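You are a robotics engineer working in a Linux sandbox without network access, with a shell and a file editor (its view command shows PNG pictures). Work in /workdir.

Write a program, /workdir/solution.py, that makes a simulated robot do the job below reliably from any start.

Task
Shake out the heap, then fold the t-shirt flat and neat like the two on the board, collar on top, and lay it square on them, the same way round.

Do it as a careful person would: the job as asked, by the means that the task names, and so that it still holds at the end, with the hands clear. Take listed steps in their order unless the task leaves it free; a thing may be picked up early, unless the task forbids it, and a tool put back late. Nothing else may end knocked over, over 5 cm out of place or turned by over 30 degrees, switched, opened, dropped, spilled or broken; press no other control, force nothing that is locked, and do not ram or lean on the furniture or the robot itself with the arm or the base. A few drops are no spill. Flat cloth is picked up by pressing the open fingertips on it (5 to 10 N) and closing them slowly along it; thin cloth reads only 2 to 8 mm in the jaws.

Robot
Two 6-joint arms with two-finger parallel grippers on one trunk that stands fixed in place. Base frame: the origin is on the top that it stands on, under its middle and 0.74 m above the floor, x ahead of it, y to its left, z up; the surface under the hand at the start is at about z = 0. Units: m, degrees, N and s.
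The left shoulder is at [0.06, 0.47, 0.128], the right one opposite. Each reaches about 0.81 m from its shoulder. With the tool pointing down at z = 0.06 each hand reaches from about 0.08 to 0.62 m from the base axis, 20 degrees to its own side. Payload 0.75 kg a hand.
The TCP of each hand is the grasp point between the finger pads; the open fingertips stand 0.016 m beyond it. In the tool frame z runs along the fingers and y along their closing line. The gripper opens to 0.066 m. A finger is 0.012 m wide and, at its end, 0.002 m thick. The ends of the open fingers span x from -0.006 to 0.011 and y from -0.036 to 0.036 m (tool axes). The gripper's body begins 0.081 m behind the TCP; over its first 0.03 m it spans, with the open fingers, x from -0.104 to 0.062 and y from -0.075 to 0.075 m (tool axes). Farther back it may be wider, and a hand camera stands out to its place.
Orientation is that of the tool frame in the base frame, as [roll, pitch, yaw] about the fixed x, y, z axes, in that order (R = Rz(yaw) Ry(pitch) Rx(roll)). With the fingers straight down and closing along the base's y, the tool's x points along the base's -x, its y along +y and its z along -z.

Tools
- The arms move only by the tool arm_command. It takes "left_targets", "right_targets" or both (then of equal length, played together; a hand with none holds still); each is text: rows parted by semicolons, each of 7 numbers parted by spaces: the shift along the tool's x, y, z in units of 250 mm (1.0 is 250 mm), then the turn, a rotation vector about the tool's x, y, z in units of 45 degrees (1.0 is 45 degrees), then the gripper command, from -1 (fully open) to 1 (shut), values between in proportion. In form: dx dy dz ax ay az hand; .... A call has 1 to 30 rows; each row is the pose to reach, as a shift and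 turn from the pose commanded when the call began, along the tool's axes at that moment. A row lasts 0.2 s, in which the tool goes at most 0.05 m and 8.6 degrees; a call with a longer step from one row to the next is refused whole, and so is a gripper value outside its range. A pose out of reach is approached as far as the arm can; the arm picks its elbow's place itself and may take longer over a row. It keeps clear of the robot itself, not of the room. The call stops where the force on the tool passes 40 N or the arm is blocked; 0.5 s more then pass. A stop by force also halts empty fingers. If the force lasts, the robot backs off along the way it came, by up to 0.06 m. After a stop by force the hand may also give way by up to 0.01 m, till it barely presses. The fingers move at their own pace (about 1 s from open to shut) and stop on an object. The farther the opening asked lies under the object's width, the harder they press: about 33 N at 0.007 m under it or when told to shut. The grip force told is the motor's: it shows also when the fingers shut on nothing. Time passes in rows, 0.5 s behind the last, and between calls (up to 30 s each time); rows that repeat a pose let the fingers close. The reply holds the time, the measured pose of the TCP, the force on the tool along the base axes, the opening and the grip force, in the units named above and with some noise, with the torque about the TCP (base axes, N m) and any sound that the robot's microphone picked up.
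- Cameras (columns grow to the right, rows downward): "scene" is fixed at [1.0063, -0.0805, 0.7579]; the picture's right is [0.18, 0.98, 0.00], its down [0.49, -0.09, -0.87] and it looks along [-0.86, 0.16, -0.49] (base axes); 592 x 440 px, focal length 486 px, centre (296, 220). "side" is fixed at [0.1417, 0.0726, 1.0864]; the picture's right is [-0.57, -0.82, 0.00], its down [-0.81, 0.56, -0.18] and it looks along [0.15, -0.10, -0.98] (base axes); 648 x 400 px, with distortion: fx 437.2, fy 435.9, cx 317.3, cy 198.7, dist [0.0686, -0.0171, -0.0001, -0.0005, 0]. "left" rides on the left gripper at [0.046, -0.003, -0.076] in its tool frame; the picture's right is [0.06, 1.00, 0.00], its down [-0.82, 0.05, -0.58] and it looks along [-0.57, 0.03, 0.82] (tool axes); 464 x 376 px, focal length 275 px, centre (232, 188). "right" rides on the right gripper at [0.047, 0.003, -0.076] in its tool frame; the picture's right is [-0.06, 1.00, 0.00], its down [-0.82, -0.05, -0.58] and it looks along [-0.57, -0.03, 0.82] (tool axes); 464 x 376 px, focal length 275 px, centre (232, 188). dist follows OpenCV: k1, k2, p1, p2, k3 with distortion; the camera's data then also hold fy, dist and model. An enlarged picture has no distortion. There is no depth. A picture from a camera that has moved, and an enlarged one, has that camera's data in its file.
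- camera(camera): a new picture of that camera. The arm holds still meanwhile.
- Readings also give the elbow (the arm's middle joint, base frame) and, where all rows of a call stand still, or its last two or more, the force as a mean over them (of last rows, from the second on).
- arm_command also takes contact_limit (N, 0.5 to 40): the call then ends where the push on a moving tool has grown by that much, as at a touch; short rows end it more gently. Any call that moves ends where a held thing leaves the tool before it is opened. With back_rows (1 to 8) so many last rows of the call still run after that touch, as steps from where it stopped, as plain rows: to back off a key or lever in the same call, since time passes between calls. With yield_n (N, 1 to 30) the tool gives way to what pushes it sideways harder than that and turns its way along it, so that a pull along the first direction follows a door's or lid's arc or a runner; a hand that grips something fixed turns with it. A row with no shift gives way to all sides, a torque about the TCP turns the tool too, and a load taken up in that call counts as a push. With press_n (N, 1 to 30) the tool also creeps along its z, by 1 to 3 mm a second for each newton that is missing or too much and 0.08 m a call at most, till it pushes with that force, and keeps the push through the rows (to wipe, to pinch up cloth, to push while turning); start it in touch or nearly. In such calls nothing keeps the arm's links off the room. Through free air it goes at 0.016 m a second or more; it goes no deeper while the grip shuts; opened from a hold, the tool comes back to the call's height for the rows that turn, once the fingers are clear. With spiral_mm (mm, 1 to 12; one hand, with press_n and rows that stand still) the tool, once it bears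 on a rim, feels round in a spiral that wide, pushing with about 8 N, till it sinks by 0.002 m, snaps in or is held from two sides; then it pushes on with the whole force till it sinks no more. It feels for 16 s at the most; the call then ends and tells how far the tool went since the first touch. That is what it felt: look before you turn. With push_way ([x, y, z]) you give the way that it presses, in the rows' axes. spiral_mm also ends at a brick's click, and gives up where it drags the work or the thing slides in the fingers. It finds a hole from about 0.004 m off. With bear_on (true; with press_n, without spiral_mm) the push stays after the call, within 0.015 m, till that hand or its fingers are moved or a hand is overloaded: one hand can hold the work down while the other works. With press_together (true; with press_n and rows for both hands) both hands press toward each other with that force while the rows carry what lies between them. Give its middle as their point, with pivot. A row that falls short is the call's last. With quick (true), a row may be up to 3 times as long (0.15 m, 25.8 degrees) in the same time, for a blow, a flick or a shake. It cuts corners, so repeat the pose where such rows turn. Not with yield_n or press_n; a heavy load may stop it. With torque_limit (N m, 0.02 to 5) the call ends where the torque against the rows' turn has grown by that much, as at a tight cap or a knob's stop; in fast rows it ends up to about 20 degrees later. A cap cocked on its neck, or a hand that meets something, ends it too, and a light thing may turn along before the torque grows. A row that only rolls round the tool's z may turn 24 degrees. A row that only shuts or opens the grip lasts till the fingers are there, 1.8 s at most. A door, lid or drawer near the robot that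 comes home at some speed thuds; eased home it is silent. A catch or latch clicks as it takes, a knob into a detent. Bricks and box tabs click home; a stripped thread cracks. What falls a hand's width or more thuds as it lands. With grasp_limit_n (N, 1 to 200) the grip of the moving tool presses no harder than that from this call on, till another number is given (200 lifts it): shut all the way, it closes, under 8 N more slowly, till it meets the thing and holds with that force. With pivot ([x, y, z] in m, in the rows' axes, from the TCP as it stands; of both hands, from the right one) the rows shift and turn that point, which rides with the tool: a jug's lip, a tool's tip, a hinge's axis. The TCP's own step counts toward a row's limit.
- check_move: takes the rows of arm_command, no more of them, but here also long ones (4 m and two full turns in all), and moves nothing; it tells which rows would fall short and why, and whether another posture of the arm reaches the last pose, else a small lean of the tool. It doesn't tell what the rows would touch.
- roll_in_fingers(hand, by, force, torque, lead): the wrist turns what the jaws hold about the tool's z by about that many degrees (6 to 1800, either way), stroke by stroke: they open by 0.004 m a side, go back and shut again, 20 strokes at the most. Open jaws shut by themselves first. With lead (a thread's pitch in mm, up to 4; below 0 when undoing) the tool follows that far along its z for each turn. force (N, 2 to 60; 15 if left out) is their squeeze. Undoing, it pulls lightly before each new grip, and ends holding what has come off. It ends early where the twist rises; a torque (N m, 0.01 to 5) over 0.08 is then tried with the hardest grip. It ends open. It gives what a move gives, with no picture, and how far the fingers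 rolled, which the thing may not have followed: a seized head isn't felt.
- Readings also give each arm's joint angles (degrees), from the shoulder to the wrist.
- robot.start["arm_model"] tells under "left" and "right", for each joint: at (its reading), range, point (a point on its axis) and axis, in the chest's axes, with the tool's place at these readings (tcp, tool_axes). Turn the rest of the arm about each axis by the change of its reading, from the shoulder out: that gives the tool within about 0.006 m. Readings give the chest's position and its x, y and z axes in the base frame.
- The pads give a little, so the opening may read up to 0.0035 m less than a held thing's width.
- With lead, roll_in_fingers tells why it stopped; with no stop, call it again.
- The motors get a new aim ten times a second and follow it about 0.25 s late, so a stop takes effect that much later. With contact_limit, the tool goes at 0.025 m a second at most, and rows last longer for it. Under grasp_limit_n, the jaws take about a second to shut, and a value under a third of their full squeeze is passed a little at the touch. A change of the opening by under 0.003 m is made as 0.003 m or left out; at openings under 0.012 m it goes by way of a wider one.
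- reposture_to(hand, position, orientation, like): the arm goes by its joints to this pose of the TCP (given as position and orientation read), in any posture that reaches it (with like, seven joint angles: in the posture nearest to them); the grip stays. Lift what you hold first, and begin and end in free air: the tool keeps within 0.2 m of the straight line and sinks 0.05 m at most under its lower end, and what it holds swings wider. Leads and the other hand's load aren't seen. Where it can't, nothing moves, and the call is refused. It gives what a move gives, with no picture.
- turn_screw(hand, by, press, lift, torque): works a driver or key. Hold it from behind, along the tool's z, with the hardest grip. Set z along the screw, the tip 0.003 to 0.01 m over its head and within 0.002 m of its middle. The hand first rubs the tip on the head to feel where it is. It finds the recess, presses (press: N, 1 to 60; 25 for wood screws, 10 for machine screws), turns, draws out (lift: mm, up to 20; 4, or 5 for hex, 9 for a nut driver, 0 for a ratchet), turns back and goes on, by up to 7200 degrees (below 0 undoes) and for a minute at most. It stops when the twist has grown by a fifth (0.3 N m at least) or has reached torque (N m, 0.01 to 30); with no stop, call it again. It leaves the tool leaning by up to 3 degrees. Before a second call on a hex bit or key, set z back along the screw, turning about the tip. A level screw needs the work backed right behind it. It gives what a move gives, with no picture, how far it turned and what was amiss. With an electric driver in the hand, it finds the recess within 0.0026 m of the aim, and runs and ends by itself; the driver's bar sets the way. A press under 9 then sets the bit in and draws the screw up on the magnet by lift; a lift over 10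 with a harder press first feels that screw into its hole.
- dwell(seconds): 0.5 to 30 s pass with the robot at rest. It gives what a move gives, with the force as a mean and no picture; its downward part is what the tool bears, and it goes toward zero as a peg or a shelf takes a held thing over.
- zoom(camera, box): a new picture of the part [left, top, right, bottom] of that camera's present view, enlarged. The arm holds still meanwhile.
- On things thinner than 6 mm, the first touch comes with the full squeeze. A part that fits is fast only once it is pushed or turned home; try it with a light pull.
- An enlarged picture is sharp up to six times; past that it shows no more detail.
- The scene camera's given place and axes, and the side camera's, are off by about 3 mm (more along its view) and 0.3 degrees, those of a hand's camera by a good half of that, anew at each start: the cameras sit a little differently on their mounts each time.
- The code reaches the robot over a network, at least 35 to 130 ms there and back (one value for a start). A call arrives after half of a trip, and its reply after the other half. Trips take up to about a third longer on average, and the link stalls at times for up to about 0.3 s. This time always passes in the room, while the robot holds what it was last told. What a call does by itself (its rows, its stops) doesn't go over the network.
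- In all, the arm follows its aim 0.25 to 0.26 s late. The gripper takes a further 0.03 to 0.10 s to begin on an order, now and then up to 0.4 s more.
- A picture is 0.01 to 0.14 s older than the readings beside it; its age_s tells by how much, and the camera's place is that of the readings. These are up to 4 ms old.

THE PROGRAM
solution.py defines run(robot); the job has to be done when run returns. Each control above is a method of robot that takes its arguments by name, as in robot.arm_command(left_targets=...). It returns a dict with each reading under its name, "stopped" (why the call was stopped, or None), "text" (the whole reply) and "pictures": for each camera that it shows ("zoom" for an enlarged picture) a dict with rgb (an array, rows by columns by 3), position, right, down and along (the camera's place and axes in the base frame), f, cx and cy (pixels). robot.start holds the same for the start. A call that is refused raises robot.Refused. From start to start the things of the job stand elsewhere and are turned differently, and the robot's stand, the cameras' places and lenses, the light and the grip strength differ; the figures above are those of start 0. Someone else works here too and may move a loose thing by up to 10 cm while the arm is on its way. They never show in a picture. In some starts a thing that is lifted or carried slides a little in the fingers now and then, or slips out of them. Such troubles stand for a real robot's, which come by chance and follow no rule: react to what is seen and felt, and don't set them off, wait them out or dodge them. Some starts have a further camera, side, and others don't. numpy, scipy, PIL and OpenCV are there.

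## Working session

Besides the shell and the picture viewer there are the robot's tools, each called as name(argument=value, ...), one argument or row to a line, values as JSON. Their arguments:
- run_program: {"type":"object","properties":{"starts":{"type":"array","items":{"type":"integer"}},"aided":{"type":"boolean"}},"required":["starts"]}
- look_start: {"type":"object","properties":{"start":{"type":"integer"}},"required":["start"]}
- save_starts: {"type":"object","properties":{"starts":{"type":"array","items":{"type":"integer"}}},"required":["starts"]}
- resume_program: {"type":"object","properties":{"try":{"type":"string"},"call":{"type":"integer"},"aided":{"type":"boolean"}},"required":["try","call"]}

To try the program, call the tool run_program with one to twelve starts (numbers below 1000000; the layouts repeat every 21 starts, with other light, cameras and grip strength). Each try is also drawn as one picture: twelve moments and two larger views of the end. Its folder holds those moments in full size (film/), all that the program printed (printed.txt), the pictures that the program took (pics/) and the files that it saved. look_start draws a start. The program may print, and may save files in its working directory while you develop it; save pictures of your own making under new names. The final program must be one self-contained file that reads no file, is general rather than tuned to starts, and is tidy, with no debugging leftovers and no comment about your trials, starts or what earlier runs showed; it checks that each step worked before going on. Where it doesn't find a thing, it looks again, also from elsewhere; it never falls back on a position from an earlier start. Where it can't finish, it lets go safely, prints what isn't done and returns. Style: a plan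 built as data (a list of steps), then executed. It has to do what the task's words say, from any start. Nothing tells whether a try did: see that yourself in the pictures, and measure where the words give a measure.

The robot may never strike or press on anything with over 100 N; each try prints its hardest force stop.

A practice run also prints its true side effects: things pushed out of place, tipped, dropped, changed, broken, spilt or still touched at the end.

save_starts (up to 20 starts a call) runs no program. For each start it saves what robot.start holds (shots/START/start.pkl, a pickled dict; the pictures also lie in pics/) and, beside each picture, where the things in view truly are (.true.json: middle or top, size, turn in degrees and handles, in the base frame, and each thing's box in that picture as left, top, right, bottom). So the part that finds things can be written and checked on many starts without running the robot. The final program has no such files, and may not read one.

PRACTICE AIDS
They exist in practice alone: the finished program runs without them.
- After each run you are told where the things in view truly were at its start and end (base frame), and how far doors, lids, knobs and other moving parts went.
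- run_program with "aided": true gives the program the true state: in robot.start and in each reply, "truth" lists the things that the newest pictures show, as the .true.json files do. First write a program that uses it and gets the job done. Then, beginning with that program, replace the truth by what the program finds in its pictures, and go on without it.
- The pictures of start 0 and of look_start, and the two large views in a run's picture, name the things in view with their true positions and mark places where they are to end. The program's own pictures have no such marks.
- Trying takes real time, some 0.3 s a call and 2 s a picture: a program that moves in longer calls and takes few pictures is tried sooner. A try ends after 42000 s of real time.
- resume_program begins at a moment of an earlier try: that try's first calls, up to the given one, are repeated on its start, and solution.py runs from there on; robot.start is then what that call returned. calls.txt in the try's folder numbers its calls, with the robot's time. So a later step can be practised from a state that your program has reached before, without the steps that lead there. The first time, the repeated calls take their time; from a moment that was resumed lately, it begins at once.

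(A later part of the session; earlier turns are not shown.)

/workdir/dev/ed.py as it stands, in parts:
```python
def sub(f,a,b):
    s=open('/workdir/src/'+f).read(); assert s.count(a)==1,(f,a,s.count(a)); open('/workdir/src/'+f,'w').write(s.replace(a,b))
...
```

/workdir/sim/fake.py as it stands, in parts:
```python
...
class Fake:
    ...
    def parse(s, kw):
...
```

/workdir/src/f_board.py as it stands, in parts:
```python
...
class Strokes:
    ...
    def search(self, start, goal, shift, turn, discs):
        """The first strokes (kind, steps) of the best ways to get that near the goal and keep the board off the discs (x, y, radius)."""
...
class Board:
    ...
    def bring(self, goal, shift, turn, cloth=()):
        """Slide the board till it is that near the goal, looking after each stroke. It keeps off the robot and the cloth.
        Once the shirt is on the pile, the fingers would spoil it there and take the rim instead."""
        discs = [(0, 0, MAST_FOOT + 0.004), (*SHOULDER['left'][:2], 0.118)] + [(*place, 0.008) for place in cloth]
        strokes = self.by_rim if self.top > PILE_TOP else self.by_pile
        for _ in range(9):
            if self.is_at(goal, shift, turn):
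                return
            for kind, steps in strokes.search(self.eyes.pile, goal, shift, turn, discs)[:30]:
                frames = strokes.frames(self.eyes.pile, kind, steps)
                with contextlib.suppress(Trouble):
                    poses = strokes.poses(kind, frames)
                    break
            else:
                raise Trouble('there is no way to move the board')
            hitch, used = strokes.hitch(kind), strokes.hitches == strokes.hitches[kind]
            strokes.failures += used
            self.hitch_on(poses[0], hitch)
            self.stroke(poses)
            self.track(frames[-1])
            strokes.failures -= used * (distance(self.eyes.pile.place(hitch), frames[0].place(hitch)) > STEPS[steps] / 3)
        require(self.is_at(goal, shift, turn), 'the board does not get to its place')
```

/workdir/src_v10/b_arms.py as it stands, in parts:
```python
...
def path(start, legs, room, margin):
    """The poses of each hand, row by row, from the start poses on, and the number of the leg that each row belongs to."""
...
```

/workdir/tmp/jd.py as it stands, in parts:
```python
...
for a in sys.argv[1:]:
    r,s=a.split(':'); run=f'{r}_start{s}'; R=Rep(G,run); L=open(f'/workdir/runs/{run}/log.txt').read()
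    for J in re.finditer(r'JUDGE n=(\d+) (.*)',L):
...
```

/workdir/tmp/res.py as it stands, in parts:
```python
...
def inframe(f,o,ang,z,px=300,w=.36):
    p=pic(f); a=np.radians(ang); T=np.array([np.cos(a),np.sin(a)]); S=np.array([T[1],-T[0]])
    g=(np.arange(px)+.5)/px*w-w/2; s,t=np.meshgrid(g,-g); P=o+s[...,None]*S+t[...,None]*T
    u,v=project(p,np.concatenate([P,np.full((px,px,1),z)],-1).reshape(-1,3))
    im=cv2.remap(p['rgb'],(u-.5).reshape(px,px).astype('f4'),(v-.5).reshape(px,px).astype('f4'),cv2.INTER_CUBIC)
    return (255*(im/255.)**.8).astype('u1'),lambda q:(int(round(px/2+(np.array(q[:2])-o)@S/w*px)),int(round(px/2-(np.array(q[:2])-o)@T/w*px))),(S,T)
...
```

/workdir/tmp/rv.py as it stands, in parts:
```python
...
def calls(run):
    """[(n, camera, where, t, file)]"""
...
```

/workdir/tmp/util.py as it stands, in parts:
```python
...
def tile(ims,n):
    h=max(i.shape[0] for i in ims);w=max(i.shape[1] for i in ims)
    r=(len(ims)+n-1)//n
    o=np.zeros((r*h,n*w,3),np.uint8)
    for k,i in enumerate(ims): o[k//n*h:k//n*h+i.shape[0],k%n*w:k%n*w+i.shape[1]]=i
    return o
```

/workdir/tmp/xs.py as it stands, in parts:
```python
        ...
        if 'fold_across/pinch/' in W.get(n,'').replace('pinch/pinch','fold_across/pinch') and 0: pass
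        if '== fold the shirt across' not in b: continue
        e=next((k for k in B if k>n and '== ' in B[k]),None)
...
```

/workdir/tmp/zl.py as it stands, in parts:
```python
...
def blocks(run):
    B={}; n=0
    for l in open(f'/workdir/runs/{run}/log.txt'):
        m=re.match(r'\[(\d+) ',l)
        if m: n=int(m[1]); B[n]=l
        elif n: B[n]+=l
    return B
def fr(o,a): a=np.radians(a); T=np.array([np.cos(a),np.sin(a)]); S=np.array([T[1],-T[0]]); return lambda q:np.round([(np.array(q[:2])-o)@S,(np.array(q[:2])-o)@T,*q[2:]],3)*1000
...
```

```bash
cd /workdir; for s in 156 157; do grep -B3 -A6 "STOP=" runs/028_start$s/log.txt | grep -v TRUTH | cut -c1-260 | head -24; echo; done
```

```text
[86 t=166.8 w=2489 cpu=0.00] camera has_moved/look/sight camera=side
[87 t=166.8 w=2491 cpu=0.06] camera has_moved/look/sight camera=scene
[88 t=168.7 w=2504 cpu=0.14] arm_command pinch/pinch/play left_targets=7 right_targets=7 press_n=7 STOP=stopped in row 5 (left hand): the force on the tool passed its limit at 43 N (the readings are from after the stop); the commanded pose is now the measured 
     l p=[0.1761, 0.3845, 0.0242] o=[179.7, 27.3, -10.9] F=[-0.8, 0.2, 8.1] op=0.036 gf=0.1 q=[26, -4, 0, 144, 8, 66, -169]
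     r p=[-0.046, 0.201, 0.0225] o=[-179.5, 45.7, -53.0] F=[0.1, 4.3, 1.1] op=0.036 gf=0.1 q=[92, 52, 0, 58, 41, 37, -61]
     TEXT left joints allow a turn about the tool's z of: [0.0, -340.0] | right joints allow a turn about the tool's z of: [190.0, -110.0] | stops so far: 1, the hardest at 43 N | stopped in row 5 (left hand): the force on the tool passed its limit at 43 N (th
[89 t=171.8 w=2520 cpu=0.08] arm_command find_shirt/park/play left_targets=12 right_targets=12 quick=True
     l p=[0.3103, 0.5024, 0.2634] o=[-172.9, -3.3, 148.3] F=[-1.5, -0.1, -2.8] op=0.066 gf=0.1 q=[-10, -15, 0, 100, 3, 103, -41]

[71 t=136.1 w=2032 cpu=0.00] camera has_moved/look/sight camera=side
[72 t=136.1 w=2034 cpu=0.06] camera has_moved/look/sight camera=scene
[73 t=138.0 w=2058 cpu=0.20] arm_command pinch/pinch/play left_targets=7 right_targets=7 press_n=7 STOP=stopped in row 5 (left hand): the force on the tool passed its limit at 43 N (the readings are from after the stop); the commanded pose is now the measured 
     l p=[0.2456, 0.3697, 0.0198] o=[-180.0, -8.1, 115.9] F=[-2.1, 0.5, 4.0] op=0.0362 gf=0.3 q=[32, -6, 0, 142, -6, 51, -28]
     r p=[0.4281, 0.0871, 0.0217] o=[178.9, 27.9, -95.5] F=[8.3, 10.6, 2.5] op=0.0358 gf=0.0 q=[52, 60, 0, 35, 18, 62, -38]
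     TEXT left joints allow a turn about the tool's z of: [140.0, -200.0] | right joints allow a turn about the tool's z of: [210.0, -130.0] | stops so far: 1, the hardest at 43 N | stopped in row 5 (left hand): the force on the tool passed its limit at 43 N (
[74 t=141.1 w=2074 cpu=0.09] arm_command find_shirt/park/play left_targets=11 right_targets=11 quick=True
     l p=[0.3049, 0.5199, 0.2935] o=[-179.7, -0.3, -169.5] F=[-2.8, -0.7, -2.6] op=0.0659 gf=0.0 q=[-12, -19, 0, 97, 0, 102, -1]
```

```bash
cd /workdir; cat > tmp/q4.py <<'E'
import glob,re,numpy as np
R=[]
for f in sum((glob.glob(f'/workdir/runs/{r}_start*/log.txt') for r in ('023','026','027','028')),[]):
    L=open(f).read().split('\n')
    for i,l in enumerate(L):
        if l.startswith('[') and 'press_n=7' in l:
            for m in L[i+1:i+3]:
                g=re.match(r'     ([lr]) p=(\[.*?\]).*F=(\[.*?\]) op=(\S+).*q=(\[.*?\])',m)
                if g: R.append((eval(g[5])[3],'STOP' in l and ('left hand' in l)==(g[1]=='l'),g[1],f.split('/')[3],float(g[4]),eval(g[2]),eval(g[3])))
q=np.array([r[0] for r in R]); s=np.array([r[1] for r in R])
for a,b in((0,40),(40,100),(100,125),(125,135),(135,140),(140,143),(143,160)): k=(q>=a)&(q<b); print(a,b,k.sum(),s[k].sum())
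for r in R:
    if r[1]: print(r)
E
python tmp/q4.py
```

```text
0 40 88 0
40 100 540 0
100 125 149 0
125 135 98 0
135 140 62 0
140 143 63 1
143 160 23 1
(142, True, 'l', '028_start157', 0.0362, [0.2456, 0.3697, 0.0198], [-2.1, 0.5, 4.0])
(144, True, 'l', '028_start156', 0.036, [0.1761, 0.3845, 0.0242], [-0.8, 0.2, 8.1])
```

```bash
cd /workdir; cat > tmp/e4.py <<'E'
from ed import *
sub(F,"            strokes.failures += used\n","            strokes.failures = 0.6 * strokes.failures + used\n")
E
PYTHONPATH=dev python tmp/e4.py; N=21 python tmp/mc.py odd pen;  python tmp/mc.py pen; cat src/c_eyes.py src/d_shape.py
```

```text
4 4 2 5 2 3 2 3 4 2 3 2 2 2 3 4 3 2 3 3 4
mean 2.95 fails 0 hits>5mm 0 cpu 0.27
4 9 8 5 4 7 2 4 6 5 3 3 5 6 6 6 6 4 4 5 4 3 7 9 3 5 5 4 6 9 4 4 3 3 5 7 5 8 3 4 5 2
mean 5.0 fails 0 hits>5mm 0 cpu 0.27
def project(picture, points):
    offset = points - np.asarray(picture['position'])
    depth = np.maximum(offset @ picture['along'], 1e-3)
    x, y = offset @ picture['right'] / depth, offset @ picture['down'] / depth
    if picture.get('dist') is not None:
        k1, k2, p1, p2, k3 = picture['dist']
        r = np.minimum(x * x + y * y, 1.5)
        scale = 1 + k1 * r + k2 * r ** 2 + k3 * r ** 3
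        x, y = x * scale + 2 * p1 * x * y + p2 * (r + 2 * x * x), y * scale + p1 * (r + 2 * y * y) + 2 * p2 * x * y
    return picture['f'] * x + picture['cx'], picture.get('fy', picture['f']) * y + picture['cy']


class Sight:
    """A picture laid out on the map at some height, with its light and tint measured against the table's."""

    def __init__(self, picture, height, robot_balls):
        self.eye, self.height = np.asarray(picture['position']), height
        rows, columns = picture['rgb'].shape[:2]
        screen = np.zeros((rows, columns), np.uint8)
        for centre, radius in robot_balls:
            depth = (centre - self.eye) @ picture['along']
            if depth > 0.02:
                cv2.circle(screen, [int(w) for w in project(picture, centre)], int(picture['f'] * (radius + 0.03) / depth), 1, -1)
        u, v = (np.clip(w - 0.5, -1, 4000).astype(np.float32) for w in project(picture, raised(GRID, height)))
        self.seen = (u > 1) & (u < columns - 2) & (v > 1) & (v < rows - 2)
        image = cv2.remap(picture['rgb'].astype(np.float32), u, v, cv2.INTER_LINEAR, borderMode=cv2.BORDER_REPLICATE)
        image = cv2.GaussianBlur(image, (0, 0), 0.8) + 4
        near = image[self.seen & (distance(GRID, 0) < 0.4)]
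        white = np.median(near[near.min(1) >= np.percentile(near.min(1), 60)], 0) if len(near) else np.full(3, 150)
        shade = np.log(image / white)
        self.light = shade.mean(2)
        self.tint = shade - self.light[..., None]
        self.strength = np.linalg.norm(self.tint, axis=2)
        dull = (self.light < -0.45) & (self.strength < 0.35)
        self.clear = self.seen & ~grown(dull & (cv2.remap(screen, u, v, cv2.INTER_NEAREST) > 0), 0.006)

    def coloured(self, tint):
        share = self.tint @ tint / (tint @ tint)
        off = np.linalg.norm(self.tint - share[..., None] * tint, axis=2)
        return self.seen & (share > 0.38) & (off < 0.45 * share * np.linalg.norm(tint)) & (self.light > -2.2)

    def align(self, first, tint, table):
        """No camera sits quite where it is said to: shift the map till its cloth lies on that of the first camera."""
        def mismatch(shift):
            return ((np.roll(own, shift, (0, 1)) ^ wanted) & overlap).sum() + np.dot(shift, shift) / 2

        own, wanted, overlap = self.coloured(tint), first.coloured(tint), depth_in(self.clear & first.clear & table) > 0.016
        best = min(itertools.product(range(-6, 7), repeat=2), key=mismatch)
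        fields = self.seen, self.clear, self.light, self.tint, self.strength
        self.seen, self.clear, self.light, self.tint, self.strength = (np.roll(field, best, (0, 1)) for field in fields)

    def behind(self, pile, margin):
        """The part of the map that the pile hides, with a margin round it."""
        rays = np.vstack([raised(corners(pile, FOLDED + 2 * margin), z) for z in (0.01, PILE_TOP + 2 * THICKNESS)]) - self.eye
        places = self.eye[:2] + rays[:, :2] * ((self.height - self.eye[2]) / rays[:, 2:])
        return painted(cv2.convexHull(places.astype(np.float32))[:, 0])

    def bare_table(self):
        """The smooth grey surface round the robot's foot."""
        plain = self.seen & (self.strength < 0.075) & (abs(self.light + 0.08) < 0.4)
        for field, blur, limit in ((self.light, 0.9, 0.011), (self.tint[..., 0] - self.tint[..., 2], 2.0, 0.006)):
            plain &= np.hypot(*np.gradient(cv2.GaussianBlur(field, (0, 0), blur))) < limit
        labels, _ = ndimage.label(depth_in(~grown(~grown(plain, 0.003), 0.003)) > 0.014)
        return grown(np.isin(labels, labels[distance(GRID, 0) < 0.22]) & (labels > 0), 0.021)


def closed(mask, by):
    """The mask with its narrow gaps and small holes filled."""
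    labels, _ = ndimage.label(depth_in(grown(mask, by)) <= by)
    return mask | (labels == 0) | (np.bincount(labels.ravel()) * CELL ** 2 < 0.006)[labels]


def blobs(mask, least):
    labels, count = ndimage.label(mask)
    return [labels == i for i in 1 + np.flatnonzero(np.bincount(labels.ravel())[1:] * CELL ** 2 > least)]


def outline(mask):
    contours, _ = cv2.findContours(mask.astype(np.uint8), cv2.RETR_EXTERNAL, cv2.CHAIN_APPROX_NONE)
    return ORIGIN + CELL * max(contours, key=len)[:, 0, ::-1]


class View:
    """The shirt as it lies: where there is cloth, where its print shows, and where there is surely none."""

    def __init__(self, cloth, marks, known, room, height):
        self.cloth, self.marks, self.bare, self.room, self.height = cloth, marks, known & (room > 0) & ~cloth, room, height
        self.middle, self.depth = GRID[cloth].mean(0), depth_in(cloth)


def fused(sights, masks, gap=0):
    """The first camera has its say wherever it has a clear view; the next fills in. Hidden strips are bridged."""
    mask, known = np.zeros((2, CELLS, CELLS), bool)
    for sight, own in zip(sights, masks):
        mask |= own & ~known
        known |= sight.clear
    return closed(mask | (closed(mask, 0.06) & ~known), gap) if gap else mask


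class Eyes:
    """Keeps the map of the table and finds the shirt on it."""

    def __init__(self, robot, arms):
        self.robot, self.arms, self.pile = robot, arms, None
        self.cameras = [name for name in ('side', 'scene') if name in robot.start['pictures']]

    def sight(self, camera, height=0.005):
        body = [(centre, radius) for a, b, radius in MAST for centre in np.linspace(a, b, 14)]
        for hand in HANDS:
            centres, radii = balls(hand, self.arms.measured(hand)[None])
            body += zip(centres[0], radii)
        return Sight(self.robot.camera(camera=camera)['pictures'][camera], height, body)

    def survey(self, extra=()):
        """Learn the free table, the cloth's tint and which cloth is the heap."""
        sights = [self.sight(camera) for camera in (*extra, *self.cameras)]
        table = largest(fused(sights, [sight.bare_table() for sight in sights], 0.012) | (distance(GRID, 0) < 0.1))
        require(area(table) > 0.1, 'the table is not seen')
        self.top = hull(table)
        inner = depth_in(self.top) > 0.03
        vivid = np.vstack([sight.tint[inner & sight.seen & (sight.light > -1.6) & (sight.strength > 0.4)] for sight in sights])
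        require(len(vivid) * CELL ** 2 > 0.003, 'no cloth is seen')
        self.tint = np.median(vivid, 0)
        cloth = fused(sights, [sight.coloured(self.tint) for sight in sights])
        things = [blob for blob in blobs(closed(cloth, 0.008), 0.004) if area(blob & inner) > 0.004]
        require(things, 'no heap is seen')
        heap = min(things, key=lambda blob: distance(GRID[blob].mean(0), SHOULDER['right'][:2]))
        self.elsewhere = grown(np.any([np.zeros_like(heap), *blobs(cloth & ~heap, 0.001)], 0), 0.015)
        table = closed(table | (grown(heap, 0.05) & self.top), 0.012) & (distance(GRID, 0) > MAST_FOOT)
        self.room, self.sweep = depth_in(table), depth_in(table | ~inner)
        self.arms.room = [(self.sweep, CLUTTER)]

    def note_pile(self, pile):
        self.pile = pile
        free = (self.arms.room[0][0] > 0) | (distance(GRID, pile.origin) < 0.27)
        self.arms.room = [(depth_in(free), CLUTTER), (depth_in(~painted(corners(pile, FOLDED))), PILE_TOP - 0.01)]

    def has_moved(self, view):
        """Whether the table now shows where the view has cloth."""
        try:
            return area(self.look(view.height).bare & (view.depth > 0.012)) > 0.0015
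        except Trouble:
            return False

    def look(self, height=0.005, extra=()):
        sights = [self.sight(camera, height) for camera in (*extra, *self.cameras)]
        for sight in sights if self.pile else ():
            sight.seen &= ~sight.behind(self.pile, 0.012)
            sight.clear &= sight.seen
        for sight in sights[1:]:
            sight.align(sights[0], self.tint, self.room > 0)
        known = np.any([sight.clear for sight in sights], 0)
        cloth = fused(sights, [sight.coloured(self.tint) & ~self.elsewhere for sight in sights], 0.008)
        cloth = largest(cloth, cloth & self.top)
        require(area(cloth) > 0.004, 'the shirt is not seen')
        white = fused(sights, [sight.clear & (sight.light > -0.45) & (sight.strength < 0.2) for sight in sights])
        return View(cloth, white & (depth_in(cloth & (self.room > 0.012)) > 0.008), known, self.room, height)


def inside(polygon, points):
    """How deep the points lie in a polygon and its mirror image."""
    contour = polygon.astype(np.float32)
    return np.array([cv2.pointPolygonTest(contour, (abs(float(s)), float(t)), True) for s, t in points])


SAMPLES = lattice(0.31, 0.29, 0.0125)
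IN_BODY = inside(np.vstack([BODY, (-0.1, 0.2), (-0.1, HEM)]), SAMPLES)
IN_SLEEVE = inside(SLEEVE, SAMPLES) > 0
SLEEVE_SWING = (distance(np.column_stack([abs(SAMPLES[:, 0]), SAMPLES[:, 1]]), (0.15, 0.125)) < 0.135) & (abs(SAMPLES[:, 0]) > 0.135)
WEIGHTS = np.select([IN_BODY > 0, IN_SLEEVE, SLEEVE_SWING, IN_BODY > -0.06], [1, 0.6, 0, -1])


class Tip:
    """A corner of the cloth: where to pinch it, the way into the cloth, how far it stands out, and its two straight edges.
    Only the hem has square corners with two long edges."""

    def __init__(self, grip, inward, boldness=0.0, edges=((0, 0), (0, 0))):
        self.grip, self.inward, self.boldness, self.ways = grip, inward, boldness, unit(edges)
        self.skew, self.leg = abs(self.ways[0] @ self.ways[1]), distance(edges, 0).min()
        self.is_square = self.skew < 0.27 and self.leg > 0.06
        self.is_hem = self.is_square and self.leg > 0.135


def span_hem(view, a, b):
    """Whether two corners are about square and joined by a straight edge as long as the hem."""
    depths = lookup(view.depth, np.linspace(a.grip, b.grip, 12)[1:-1])
    straight = depths.min() > 0.006 and depths.max() < 0.045
    return straight and max(a.skew, b.skew) < 0.42 and min(a.leg, b.leg) > 0.075 and 0.225 < distance(a.grip, b.grip) < 0.33


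def straight_start(line):
    """The longest straight stretch at the start of a line."""
    for end in range(8, len(line)):
        if from_segment(line[:end], line[0], line[end]).max() > 0.011:
            return line[end - 1] - line[0]
    return line[-1] - line[0]


def tips(view):
    """The corners of the outline that can be pinched on the free table, the boldest first."""
    edge = outline(depth_in(view.depth > 0.004) > -0.004)[::2]
    cloth = GRID[::2, ::2][view.cloth[::2, ::2]]
    apart = distance(edge[:, None], cloth)
    boldness = sum(0.5 - (apart < radius).sum(1) * (2 * CELL) ** 2 / (np.pi * radius ** 2) for radius in (0.04, 0.08))
    places, found = [], []
    for i in np.argsort(-boldness):
        if boldness[i] > 0.12 and all(distance(edge[i], place) > 0.07 for place in places):
            places.append(edge[i])
            inward = unit(cloth[apart[i] < 0.05].mean(0) - edge[i])
            grips = edge[i] + np.outer(INSET + np.arange(0, 0.031, 0.005), inward)
            edges = [straight_start(np.roll(edge, -i, 0)), straight_start(np.roll(edge, -i - 1, 0)[::-1])]
            found += [Tip(grip, inward, boldness[i], edges) for grip in grips[lookup(view.room, grips) > 0.012][:1]]
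    return found


class Shirt(Frame):
    """The shirt's pattern laid over a view, and how well it fits. It is sought near a frame, if one is given.
    The part that would lie in the unseen region is known to be gathered or folded in."""

    def __init__(self, view, near, unseen):
        evidence = cv2.GaussianBlur((view.cloth * 1.0 - view.bare) * ~unseen, (0, 0), 2)
        used = WEIGHTS != 0

        def rate(place):
            return lookup(evidence, place(SAMPLES[used])) @ WEIGHTS[used] / (WEIGHTS[used] > 0).sum()

        def fitted(frame):
            frame, _ = best_frame(rate, frame.origin, frame.angle + np.arange(-15, 16, 3), 0.048, 0.012)
            return best_frame(rate, frame.origin, frame.angle + np.arange(-3, 3.1, 1), 0.009, 0.003)

        def merit(fit):
            frame, rating = fit
            return rating + (np.clip(3 * frame.local(self.marks.mean(0))[1], -0.15, 0.15) if self.face_up else 0)

        self.marks = GRID[view.marks]
        self.face_up = area(view.marks) > 0.0005
        first = fitted(near or best_frame(rate, view.middle, range(0, 360, 10), 0.06, 0.02)[0])
        turned = fitted(Frame(first[0].place((0, HEM + COLLAR)), first[0].angle + 180))
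        frame, _ = first if merit(first) + 0.15 * (near is not None) >= merit(turned) else turned
        super().__init__(frame.origin, frame.angle)
        places = self.place(SAMPLES)
        cloth, bare = lookup(view.cloth, places), lookup(view.bare, places)
        counted = ~lookup(unseen, places)
        body = (IN_BODY > 0) & counted
        self.shown = body.sum() / (IN_BODY > 0).sum() + 0.3 * (near is not None)
        self.lacking = (bare & body).sum() / body.sum()
        self.covered = (cloth & body).sum() / body.sum()
        self.stray = (cloth & (lookup(view.room, places) > 0) & counted & (IN_BODY < -0.015) & ~SLEEVE_SWING).sum() / body.sum()
        rim = abs(view.depth - INSET + 0.004) < 0.002
        self.rim, self.cramped = self.local(GRID[rim]), np.maximum(0.05 - view.room[rim], 0)

    def is_open(self):
        return self.shown > 0.82 and self.lacking < 0.2 and self.covered > 0.7 and self.stray < 0.03

    def side_grips(self, side, inboard, access):
        """Where to pinch the hem, within a hand's access, and the shoulder on that side, that much nearer the neck than usual."""
        hem, shoulder = (SIDE_GRIPS + [(0, 0), (-inboard, 0.3 * inboard)]) * (side, 1)
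        costs = (lookup(access, self.place(self.rim)) < 0) - self.rim @ (0.5 * side, -0.8), 1.5 * self.cramped
        grips = self.rim[[np.argmin(distance(self.rim, ideal) + cost) for ideal, cost in zip((hem, shoulder), costs)]]
        require((distance(grips, [hem, shoulder]) < (0.09, 0.07)).all(), 'the edge of the shirt is not there')
        return self.place(grips)


def borders(view, frame, axis, lines):
    """Where the cloth begins and ends along one axis of the frame, on lines at those places on the other axis."""
    along = np.arange(-0.3, 0.3, 0.001)
    covered = lookup(view.cloth, frame.origin + along[:, None, None] * frame.axes[axis] + np.outer(lines, frame.axes[1 - axis]))
    return np.array([along[covered.argmax(0)], along[::-1][covered[::-1].argmax(0)]])


def lettering(marks, about):
    """The frame of the print, which is turned by about that angle: along its line of letters, and over the number below."""
    def line(angle):
        ts = marks @ heading(angle)
        return ts[ts >= np.median(ts)]

    angle = min(about + np.arange(-40, 40.1, 0.5), key=lambda angle: line(angle).std())
    s, t = Frame((0, 0), angle).local(marks).T
    level = np.percentile(line(angle), (2, 98)).mean()
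    number = s[t <= max(level - 0.02, t.min())]
    return Frame(Frame((0, 0), angle).place((np.percentile(number, (2, 98)).mean(), level)), angle)
```

```bash
cd /workdir/tmp; cat pc.py | head -30; grep -E "PIECE|JUDGE" ../runs/028_start{149,157,164}/log.txt | cut -c12-170
```

```text
"""pc.py RUN lanes: each doubled piece just before the Z pinch, in its frame"""
from zl import *
from res import inframe
px=int(os.environ.get('PX',280)); ims=[]
for a in sys.argv[2:]:
    run=f'{sys.argv[1]}_start{a}'; TR,got,ev,W,T=parse(run); B=blocks(run); C=calls(run)
    for J in [n for n,b in B.items() if 'JUDGE' in b]:
        p=max(n for n,b in B.items() if n<J and 'PIECE' in b); m=re.search(r'PIECE (\[.*?\]) (\S+)',B[p]); o,ang=np.array(eval(m[1])),float(m[2]); t=np.array([np.cos(np.radians(ang)),np.sin(np.radians(ang))])
        im,to,_=inframe([c for c in C if c[0]<=p and c[1]=='scene'][-1][4],o+.12*t,ang,.008,px,.56)
        z=[c for c in C if c[0]==p and c[1]=='zside']
        if z: i2=inframe(z[0][4],o+.12*t,ang,.008,px,.56)[0]; k=i2.max(2)>0; im[k]=i2[k]
        tr=TR[max(n for n in TR if n<=p)]
        for q,col in zip(tr['own_corners'],[(0,255,255)]*2+[(255,255,0)]*2): cv2.circle(im,to(q),3,col,1)
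        n=next(n for n,b in B.items() if n>p and 'press_n' in b)
        for h in 'lr': cv2.circle(im,to(got[n][h]),2,(0,255,0),-1)
        op=re.findall(r'op=(\S+)',B[n+1]); im=im[px//5:-px//5].copy()
        cv2.putText(im,f'{a} '+' '.join(f'{float(x)*1000:.1f}' for x in op),(2,11),0,.45,(0,0,255),1); ims.append(im)
cv2.imwrite('o.png',tile(ims,int(os.environ.get('N',5)))[...,::-1])
_start149/log.txt:  PIECE [0.203, 0.115] -11.2 length=0.190
_start149/log.txt:  PIECE [0.203, 0.115] -11.2 length=0.190
_start149/log.txt:  JUDGE n=194 off=[0.005, 0.041] turn=-4.0 jut=[0.012, 0.013] shrink=0.0085 bow=0.0112 crease=0.017
_start149/log.txt:  PIECE [0.209, 0.126] -15.6 length=0.190
_start149/log.txt:  PIECE [0.209, 0.126] -15.0 length=0.190
_start149/log.txt:  JUDGE n=385 off=[-0.008, 0.014] turn=-6.5 jut=[0.007, 0.005] shrink=0.0007 bow=0.0002 crease=0.017
_start157/log.txt:  PIECE [0.209, 0.202] -16.3 length=0.190
_start157/log.txt:  PIECE [0.209, 0.202] -16.4 length=0.190
_start157/log.txt:  JUDGE n=165 off=[-0.0, 0.034] turn=3.0 jut=[0.001, 0.017] shrink=-0.0027 bow=-0.0034 crease=0.018
_start157/log.txt:  PIECE [0.214, 0.193] -17.3 length=0.187
_start157/log.txt:  PIECE [0.214, 0.194] -17.4 length=0.187
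_start157/log.txt:  JUDGE n=393 off=[0.0, 0.017] turn=1.5 jut=[0.008, 0.018] shrink=0.0054 bow=0.0062 crease=0.019
_start164/log.txt:  PIECE [0.214, 0.185] -20.9 length=0.183
_start164/log.txt:  PIECE [0.214, 0.185] -21.0 length=0.183
_start164/log.txt:  JUDGE n=239 off=[-0.009, 0.035] turn=-8.5 jut=[0.008, 0.023] shrink=-0.0043 bow=-0.0016 crease=0.031
_start164/log.txt:  PIECE [0.206, 0.181] -21.4 length=0.182
_start164/log.txt:  PIECE [0.205, 0.182] -21.3 length=0.182
_start164/log.txt:  JUDGE n=476 off=[0.008, 0.032] turn=-6.5 jut=[0.006, 0.01] shrink=-0.0010 bow=-0.0011 crease=0.018
```

```bash
cd /workdir/tmp; N=4 PX=320 python pc.py 028 149 157 164 148 151 152 156 159 166; grep -hE "JUDGE" ../runs/028_start{148,151,152,156,159,160,166,167}/log.txt | cut -c1-120
```

```text
  JUDGE n=177 off=[0.005, 0.015] turn=-2.0 jut=[0.007, 0.001] shrink=-0.0009 bow=-0.0023 crease=0.016
  JUDGE n=141 off=[0.003, 0.005] turn=-2.0 jut=[0.009, 0.001] shrink=-0.0027 bow=-0.0046 crease=0.018
  JUDGE n=165 off=[0.004, 0.005] turn=-2.0 jut=[0.007, 0.005] shrink=-0.0013 bow=-0.0007 crease=0.014
  JUDGE n=199 off=[0.0, 0.013] turn=-6.5 jut=[-0.004, 0.01] shrink=0.0006 bow=0.0008 crease=0.015
  JUDGE n=156 off=[-0.004, 0.016] turn=0.5 jut=[0.011, 0.004] shrink=-0.0002 bow=-0.0038 crease=0.020
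  JUDGE n=145 off=[-0.008, 0.005] turn=-7.0 jut=[0.007, 0.009] shrink=-0.0030 bow=-0.0048 crease=0.018
  JUDGE n=201 off=[0.01, 0.024] turn=-3.5 jut=[0.007, 0.004] shrink=0.0008 bow=-0.0046 crease=0.017
  JUDGE n=153 off=[-0.009, 0.008] turn=5.0 jut=[0.019, 0.008] shrink=-0.0009 bow=-0.0016 crease=0.022
```

View /workdir/tmp/o.png

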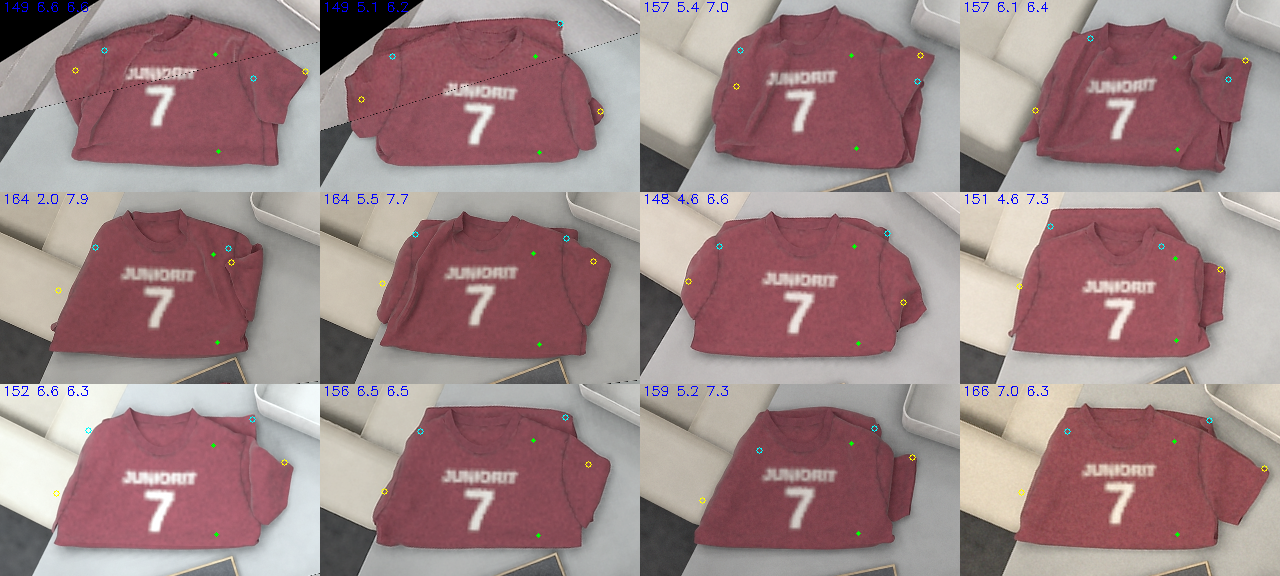

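```bash
cd /workdir/tmp; head -3 mb.py xs.py cc.py fm.py | cut -c1-220; cat mb.py | cut -c1-260; cat zl.py | cut -c1-200 | head -30
```

```text
==> mb.py <==
from rep import *
from zl import blocks
G=build(); globals().update({k:G[k] for k in G if k[0]!='_' and k not in ('np','cv2','project')})

==> xs.py <==
"""xs.py RUN..: cross folds: direction estimates relative to the one used, and the resulting skew"""
from rep import *
from zl import blocks,parse

==> cc.py <==
from seq import *
rows=[]
for d in sorted(glob.glob('/workdir/runs/02[367]_start*')):

==> fm.py <==
from reh import *
def one(n):
    G=build({}); job=G['Job'](Rob(n)); job.hands.park=lambda *a:0; job.survey(); S=job.sites; F=S.landing(.43); out=[]
from rep import *
from zl import blocks
G=build(); globals().update({k:G[k] for k in G if k[0]!='_' and k not in ('np','cv2','project')})
ok=[]
for d in sorted(glob.glob('/workdir/runs/02[3-9]_start*')+glob.glob('/workdir/runs/019_start*')):
    run=os.path.basename(d); seen=set()
    if not os.path.exists(d+'/log.txt'): continue
    for n,b in blocks(run).items():
        for m in re.finditer(r'\s+([lr]) aim=(\[.*?\]) (\[.*?\]) got=(\[.*?\]) (\[.*?\])',b):
            h='left' if m[1]=='l' else 'right'; p=np.array(eval(m[4])+eval(m[5])+[0])[None]; c,r=balls(h,p)
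            g=[(from_segment(c,a,e)-r-rad)[0] for a,e,rad in MAST]; k=[x.argmin() for x in g]; own=(from_segment(c[:,:10],SHOULDER[h]*[1,1,-1],SHOULDER[h])-r[:10]-.075).min()
            bad=re.search(h+r" hand[^|]*?(meet the robot's body|near the robot's body|blocked)",b)
            key=(h,*p[0,:3].round(2))
            if bad and key not in seen: seen.add(key); print(run[1:].replace('_start','/'),n,h[0],b.split()[5][-22:],p[0,:3].round(3),p[0,3:6].astype(int),'base/pole/head',[f'{x.min()*1000:.0f}@{i}' for x,i in zip(g,k)],'own',round(own*1000),'span',round(float
            elif not bad: ok.append((g[0].min(),g[1].min(),own,distance(p[0,:2],0) if p[0,2]<.05 else 9))
ok=np.array(ok)*1000
for i in range(4): print(np.sort(ok[:,i])[:40].round().astype(int).tolist())
from seq import *
def blocks(run):
    B={}; n=0
    for l in open(f'/workdir/runs/{run}/log.txt'):
        m=re.match(r'\[(\d+) ',l)
        if m: n=int(m[1]); B[n]=l
        elif n: B[n]+=l
    return B
def fr(o,a): a=np.radians(a); T=np.array([np.cos(a),np.sin(a)]); S=np.array([T[1],-T[0]]); return lambda q:np.round([(np.array(q[:2])-o)@S,(np.array(q[:2])-o)@T,*q[2:]],3)*1000
if __name__=='__main__':
  for a in sys.argv[1:]:
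    run=a.replace('/','_start'); TR,got,ev,W,T=parse(run); B=blocks(run); F=None
    for n,b in B.items():
        m=re.search(r'PIECE (\[.*?\]) (\S+) length=(\S+)',b)
        if m: F=fr(np.array(eval(m[1])),float(m[2])); L=m[3]
        if ('lay_on_pile/pinch' in W[n] or 'fold_sides/pinch' in W[n]) and 'press_n' in b and F:
            t0=TR[max(k for k in TR if k<n)]; op=re.findall(r'op=(\S+) gf=(\S+)',b); print(a,n,'L',L,'op',op,'l',F(got[n]['l']),'r',F(got[n]['r']),'hems',*[F(q) for q in t0['own_corners'][:2]]); F=Non
            k=next((k for k in B if k>n and k<n+4 and ' zoom ' in B[k][:60]),None)
            if k:
                l,r=got[k]['l'],got[k]['r']; G=fr(l[:2],np.degrees(np.arctan2(*(r-l)[1::-1]))); t=TR[k]
                print('      hang op',re.findall(r'op=(\S+)',B[k-1]),'r',G(r-(0,0,l[2])),'hems',*[G(np.array(q)-(0,0,l[2])) for q in t['own_corners']],'neck',G(np.array(t['neck'])-(0,0,l[2])))
```

```bash
cd /workdir/tmp; cat > xv.py <<'E'
"""xv.py RUN:lane ..: shirt before each cross-fold pinch (frame of the pinches) | doubled piece"""
from zl import *
from res import inframe
px=int(os.environ.get('PX',260)); ims=[]
for a in sys.argv[1:]:
    r,s=a.split(':'); run=f'{r}_start{s}'; TR,got,ev,W,T=parse(run); B=blocks(run); C=calls(run)
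    for n,b in B.items():
        if '== fold the shirt across' not in b: continue
        p=next((k for k in B if k>n and 'press_n=7' in B[k]),None)
        if p is None: continue
        l,rr=got[p]['l'][:2],got[p]['r'][:2]; o=(l+rr)/2; ang=np.degrees(np.arctan2(*(rr-l)[::-1]))+90
        cam=[c for c in C if n<c[0]<p and c[1]=='side'] or [c for c in C if n<c[0]<p and c[1]=='scene']
        im,to,_=inframe(cam[0][4],o,ang,.005,px,.62); tr=TR[max(k for k in TR if k<=cam[0][0]+1)]; F=fr(o,ang)
        for q,col in zip(tr['own_corners'],[(0,255,255)]*2+[(255,255,0)]*2): cv2.circle(im,to(q),3,col,1)
        for q in l,rr: cv2.circle(im,to(q),2,(0,255,0),-1)
        cv2.putText(im,f'{s}:{n}',(2,11),0,.45,(0,0,255),1); ims.append(im)
        e=next((k for k in B if k>p and 'PIECE' in B[k]),None); x=''
        if e and e<p+14:
            m=re.search(r'PIECE (\[.*?\]) (\S+)',B[e]); P=fr(np.array(eval(m[1])),float(m[2])); t2=TR[max(k for k in TR if k<=e)]
            x=' -> '+' '.join(str(P(q)[:2].astype(int).tolist()) for q in t2['own_corners'][:2]+[t2['neck']])
        print(s,n,'w',int(np.linalg.norm(l-rr)*1000),*[F(q)[:2].astype(int).tolist() for q in tr['own_corners'][:2]+[tr['neck']]],re.findall(r'op=(\S+)',B[p]),x)
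cv2.imwrite('o.png',tile(ims,int(os.environ.get('N',5)))[...,::-1])
E
python xv.py 028:149 028:157 028:164 028:148 028:151 028:152 028:156 028:159 028:160 028:166 028:167
```

```text
149 78 w 258 [-116, -210] [174, -204] [0, 227] ['0.002', '0.0031']  -> [-99, 201] [163, 151] [42, 255]
149 297 w 284 [-160, -154] [149, -191] [8, 216] ['0.0047', '0.0031']  -> [-156, 188] [137, 249] [6, 228]
157 88 w 258 [-111, -192] [136, -181] [-8, 242] ['0.0029', '0.0022']  -> [-105, 200] [204, 145] [10, 264]
157 247 w 274 [-160, -177] [127, -172] [5, 210] ['0.0048', '0.0083'] 
157 314 w 270 [-82, -227] [175, -162] [-7, 227] ['0.0067', '0.0042']  -> [-53, 222] [189, 150] [26, 245]
164 153 w 278 [-157, -214] [152, -161] [24, 231] ['0.0066', '0.0024']  -> [-114, 192] [119, 190] [-13, 253]
164 389 w 281 [-163, -208] [137, -230] [22, 214] ['0.0079', '0.0066']  -> [-115, 214] [149, 207] [32, 236]
148 74 w 298 [-175, -229] [160, -237] [8, 230] ['0.0046', '0.0053']  -> [-142, 194] [153, 216] [4, 232]
151 57 w 287 [-172, -195] [149, -187] [24, 218] ['0.0071', '0.0034']  -> [-122, 229] [73, 192] [14, 220]
152 69 w 297 [-157, -142] [112, -201] [1, 229] ['0.0073', '0.0053']  -> [-126, 208] [160, 227] [2, 231]
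156 104 w 298 [-169, -242] [98, -191] [1, 223] ['0.0034', '0.0065']  -> [-103, 205] [150, 228] [4, 232]
159 62 w 288 [-169, -174] [156, -186] [15, 221] ['0.0049', '0.006']  -> [-72, 173] [130, 211] [-2, 225]
160 50 w 288 [-171, -178] [156, -198] [14, 212] ['0.0034', '0.0053']  -> [-118, 198] [133, 234] [3, 220]
166 107 w 299 [-159, -183] [164, -186] [3, 229] ['0.003', '0.0056']  -> [-94, 206] [155, 225] [-6, 237]
167 73 w 303 [-180, -205] [130, -219] [-6, 235] ['0.0038', '0.0049']  -> [-103, 204] [162, 197] [-2, 234]
```

View /workdir/tmp/o.png

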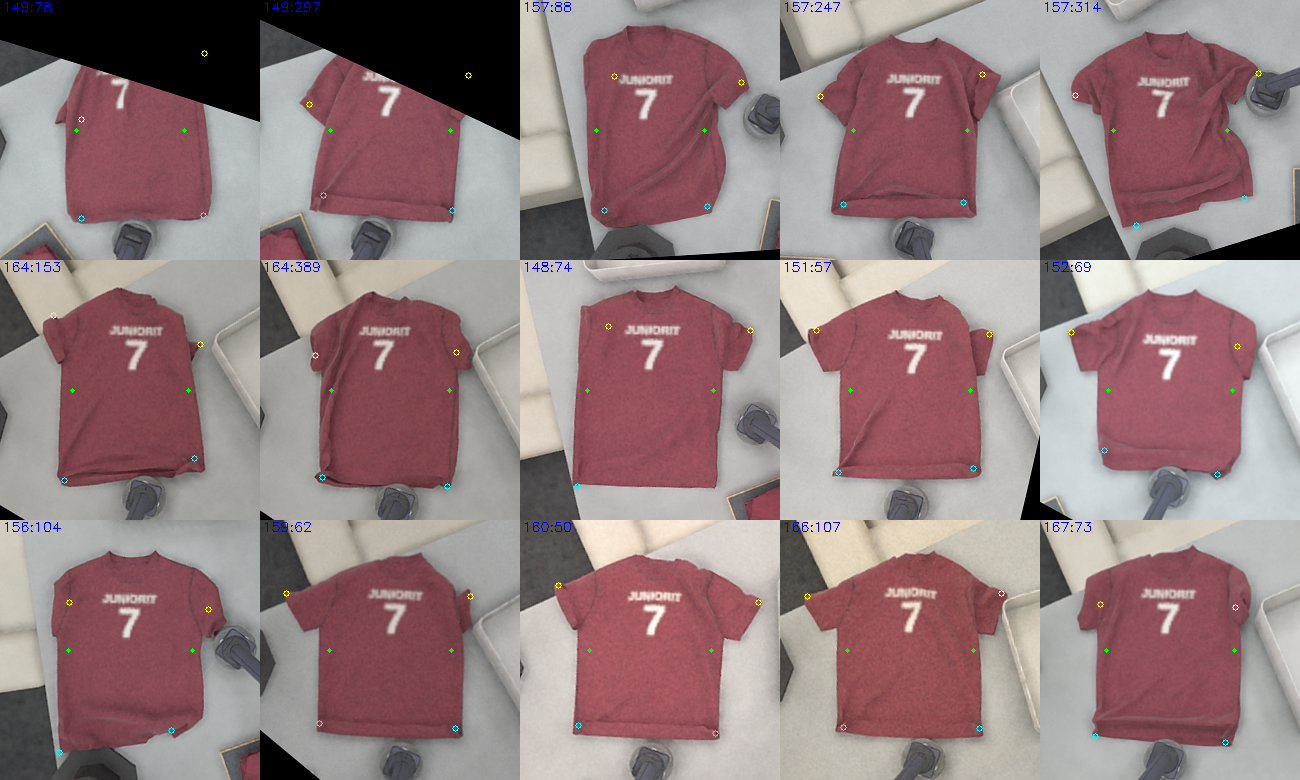

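```bash
cd /workdir/tmp; cat > xw.py <<'E'
from zl import *
for d in sorted(sum((glob.glob(f'/workdir/runs/{r}_start*') for r in sys.argv[1:]),[])):
    run=os.path.basename(d); TR,got,ev,W,T=parse(run); B=blocks(run)
    for n,b in B.items():
        if '== fold the shirt across' not in b: continue
        p=next((k for k in B if k>n and 'press_n=7' in B[k]),None)
        if p is None or 'r' not in got[p] or 'l' not in got[p]: continue
        l,rr=got[p]['l'][:2],got[p]['r'][:2]
        bo=[eval(m) for k in B if n<k<p for m in re.findall(r'axis=0 (\[.*\]\])',B[k])]; b1=[eval(m) for k in B if n<k<p for m in re.findall(r'axis=1 (\[.*\]\])',B[k])]
        if not bo: continue
        w=np.median(bo[0],1); nxt=next((k for k in B if k>n and '== fold the shirt across' in B[k]),1e9)
        res=''
        for k in B:
            if p<=k<nxt:
                m=re.search(r'JUDGE n=\d+ (.*)',B[k]); t=re.search(r'TROUBLE (.*?) \w+:',B[k])
                if m: res+=m[1].replace(', ',',').replace('0.0','.0'); break
                if t and 'caught' not in t[1]: res+=t[1]; break
        e=next((k for k in B if k>p and 'PIECE' in B[k]),None); x=''
        if e and e<p+14:
            m=re.search(r'PIECE (\[.*?\]) (\S+)',B[e]); P=fr(np.array(eval(m[1])),float(m[2])); t2=TR[max(k for k in TR if k<=e)]
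            x=f"hemR {P(t2['own_corners'][1])[1]:.0f} neck {P(t2['neck'])[0]:.0f},{P(t2['neck'])[1]:.0f}"
        print(run[1:].replace('_start','/'),f'g{np.linalg.norm(l-rr)*1000:.0f} [{w[0]*1000:.0f},{w[1]*1000:.0f}]={np.ptp(w)*1000:.0f}','hem',(np.array(b1[0][0])*1000).astype(int) if b1 else '',x,res[:75])
E
python xw.py 026 027 028
```

```text
26/105 g295 [-183,158]=341 hem [-195 -198] hemR 250 neck -5,233 shown=1.00 off=[-.0,-.006] turn=5.0 size=[0.229,0.246] crease=.017
26/108 g292 [-184,157]=341 hem [-214 -224] hemR 223 neck 6,224 shown=0.92 off=[.011,.002] turn=-6.5 size=[0.228,0.244] crease=.056
26/108 g288 [-184,157]=341 hem [-214 -220] hemR 238 neck 6,222 shown=0.89 off=[.01,-.002] turn=-5.0 size=[0.215,0.247] crease=.041
26/109 g264 [-157,150]=307 hem [-232 -196] hemR 198 neck 5,224 shown=0.95 off=[.016,.002] turn=-1.5 size=[0.221,0.254] crease=.029
26/111 g281 [-183,144]=327 hem [-214 -214] hemR 147 neck -0,259 shown=1.04 off=[-.01,.002] turn=5.0 size=[0.228,0.258] crease=.026
26/112 g295 [-182,164]=346 hem [-248 -251]  
26/112 g286 [-185,165]=350 hem [-233 -242] hemR 222 neck 1,238 shown=1.05 off=[.0,.01] turn=-0.5 size=[0.221,0.245] crease=.019
26/113 g292 [-182,160]=342 hem [-207 -188] hemR 215 neck 2,238 shown=0.87 off=[.006,-.009] turn=-4.0 size=[0.219,0.265] crease=.018
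26/115 g278 [-170,156]=326 hem [-210 -213] hemR 199 neck 26,225 shown=1.02 off=[.002,.003] turn=-2.5 size=[0.227,0.245] crease=.017
26/116 g256 [-141,160]=301 hem [-232 -252] hemR 211 neck -11,219 shown=1.03 off=[-.007,-.014] turn=0.5 size=[0.229,0.255] crease=.031
26/118 g291 [-177,159]=336 hem [-207 -189] hemR 183 neck 4,252 shown=1.05 off=[.003,.004] turn=3.0 size=[0.227,0.258] crease=.021
26/119 g283 [-182,155]=337 hem [-216 -221] hemR 244 neck 7,223 shown=0.94 off=[-.008,-.002] turn=-2.5 size=[0.239,0.249] crease=.019
26/122 g293 [-172,163]=335 hem [-216 -216] hemR 190 neck 2,229 shown=0.97 off=[.006,.017] turn=-2.5 size=[0.228,0.248] crease=.028
26/125 g275 [-192,145]=337 hem [-240 -247] hemR 201 neck -24,249 shown=0.95 off=[-.019,.014] turn=2.0 size=[0.217,0.265] crease=.038
27/126 g280 [-189,143]=332 hem [-250 -253] hemR 221 neck -29,240 shown=0.93 off=[-.012,.008] turn=5.0 size=[0.239,0.245] crease=.052
27/127 g285 [-200,154]=354 hem [-207 -229]  the shirt is not doubled square
27/127 g290 [-200,155]=355 hem [-206 -227]  the shirt is not doubled square
27/127 g291 [-200,156]=356 hem [-210 -229]  the shirt is not doubled square
27/127 g290 [-189,159]=348 hem [-207 -231]  the shirt is not doubled square
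27/129 g308 [-175,177]=352 hem [-242 -249] hemR 186 neck 1,247 shown=1.07 off=[-.015,.005] turn=0.5 size=[0.22,0.257] crease=.018
27/131 g267 [-162,153]=315 hem [-193 -190] hemR 205 neck -0,236 shown=0.98 off=[-.001,-.002] turn=.0 size=[0.221,0.252] crease=.015
27/132 g292 [-183,159]=342 hem [-212 -214] hemR 235 neck 4,223 shown=0.99 off=[.011,-.016] turn=-5.5 size=[0.221,0.253] crease=.017
27/140 g287 [-176,156]=332 hem [-219 -220] hemR 240 neck -4,219 shown=1.08 off=[-.01,.001] turn=-5.5 size=[0.221,0.251] crease=.018
27/143 g295 [-161,173]=334 hem [-198 -220] hemR 221 neck 31,230 
27/144 g299 [-162,178]=340 hem [-231 -214] hemR 155 neck -6,227 shown=1.02 off=[-.004,.001] turn=3.5 size=[0.219,0.247] crease=.017
27/145 g294 [-167,173]=340 hem [-244 -249] hemR 146 neck 17,247 shown=1.01 off=[.009,.028] turn=-0.5 size=[0.214,0.254] crease=.028
28/148 g298 [-186,162]=348 hem [-251 -257] hemR 216 neck 4,232 off=[.005,.015] turn=-2.0 jut=[.007,.001] shrink=-.0009 bow=-.0023 crease=.
28/149 g259 [-131,207]=338 hem [-246 -244] hemR 151 neck 42,255 off=[.005,.041] turn=-4.0 jut=[.012,.013] shrink=.0085 bow=.0112 crease=.01
28/149 g284 [-161,168]=329 hem [-214 -221] hemR 249 neck 6,228 off=[-.008,.014] turn=-6.5 jut=[.007,.005] shrink=.0007 bow=.0002 crease=.0
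28/151 g288 [-178,151]=329 hem [-225 -223] hemR 192 neck 14,220 off=[.003,.005] turn=-2.0 jut=[.009,.001] shrink=-.0027 bow=-.0046 crease=.
28/152 g297 [-173,171]=344 hem [-193 -207] hemR 227 neck 2,231 off=[.004,.005] turn=-2.0 jut=[.007,.005] shrink=-.0013 bow=-.0007 crease=.
28/156 g298 [-173,174]=347 hem [-236 -201] hemR 228 neck 4,232 off=[.0,.013] turn=-6.5 jut=[-.004,.01] shrink=.0006 bow=.0008 crease=.015
28/157 g258 [-142,178]=320 hem [-231 -211] hemR 145 neck 10,264 off=[-.0,.034] turn=3.0 jut=[.001,.017] shrink=-.0027 bow=-.0034 crease=.01
28/157 g274 [-170,148]=318 hem [-211 -210]  the side of the shirt is not spread
28/157 g271 [-140,183]=323 hem [-228 -189] hemR 150 neck 26,245 off=[.0,.017] turn=1.5 jut=[.008,.018] shrink=.0054 bow=.0062 crease=.019
28/159 g289 [-179,167]=346 hem [-217 -221] hemR 211 neck -2,225 off=[-.004,.016] turn=0.5 jut=[.011,.004] shrink=-.0002 bow=-.0038 crease=.
28/160 g289 [-185,160]=345 hem [-216 -220] hemR 234 neck 3,220 off=[-.008,.005] turn=-7.0 jut=[.007,.009] shrink=-.0030 bow=-.0048 crease=
28/164 g278 [-181,145]=326 hem [-243 -241] hemR 190 neck -13,253 off=[-.009,.035] turn=-8.5 jut=[.008,.023] shrink=-.0043 bow=-.0016 crease=
28/164 g281 [-153,177]=330 hem [-251 -254] hemR 207 neck 32,236 off=[.008,.032] turn=-6.5 jut=[.006,.01] shrink=-.0010 bow=-.0011 crease=.0
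28/166 g300 [-177,165]=342 hem [-221 -225] hemR 225 neck -6,237 off=[.01,.024] turn=-3.5 jut=[.007,.004] shrink=.0008 bow=-.0046 crease=.01
28/167 g304 [-170,172]=342 hem [-225 -239] hemR 197 neck -2,234 off=[-.009,.008] turn=5.0 jut=[.019,.008] shrink=-.0009 bow=-.0016 crease=.
```

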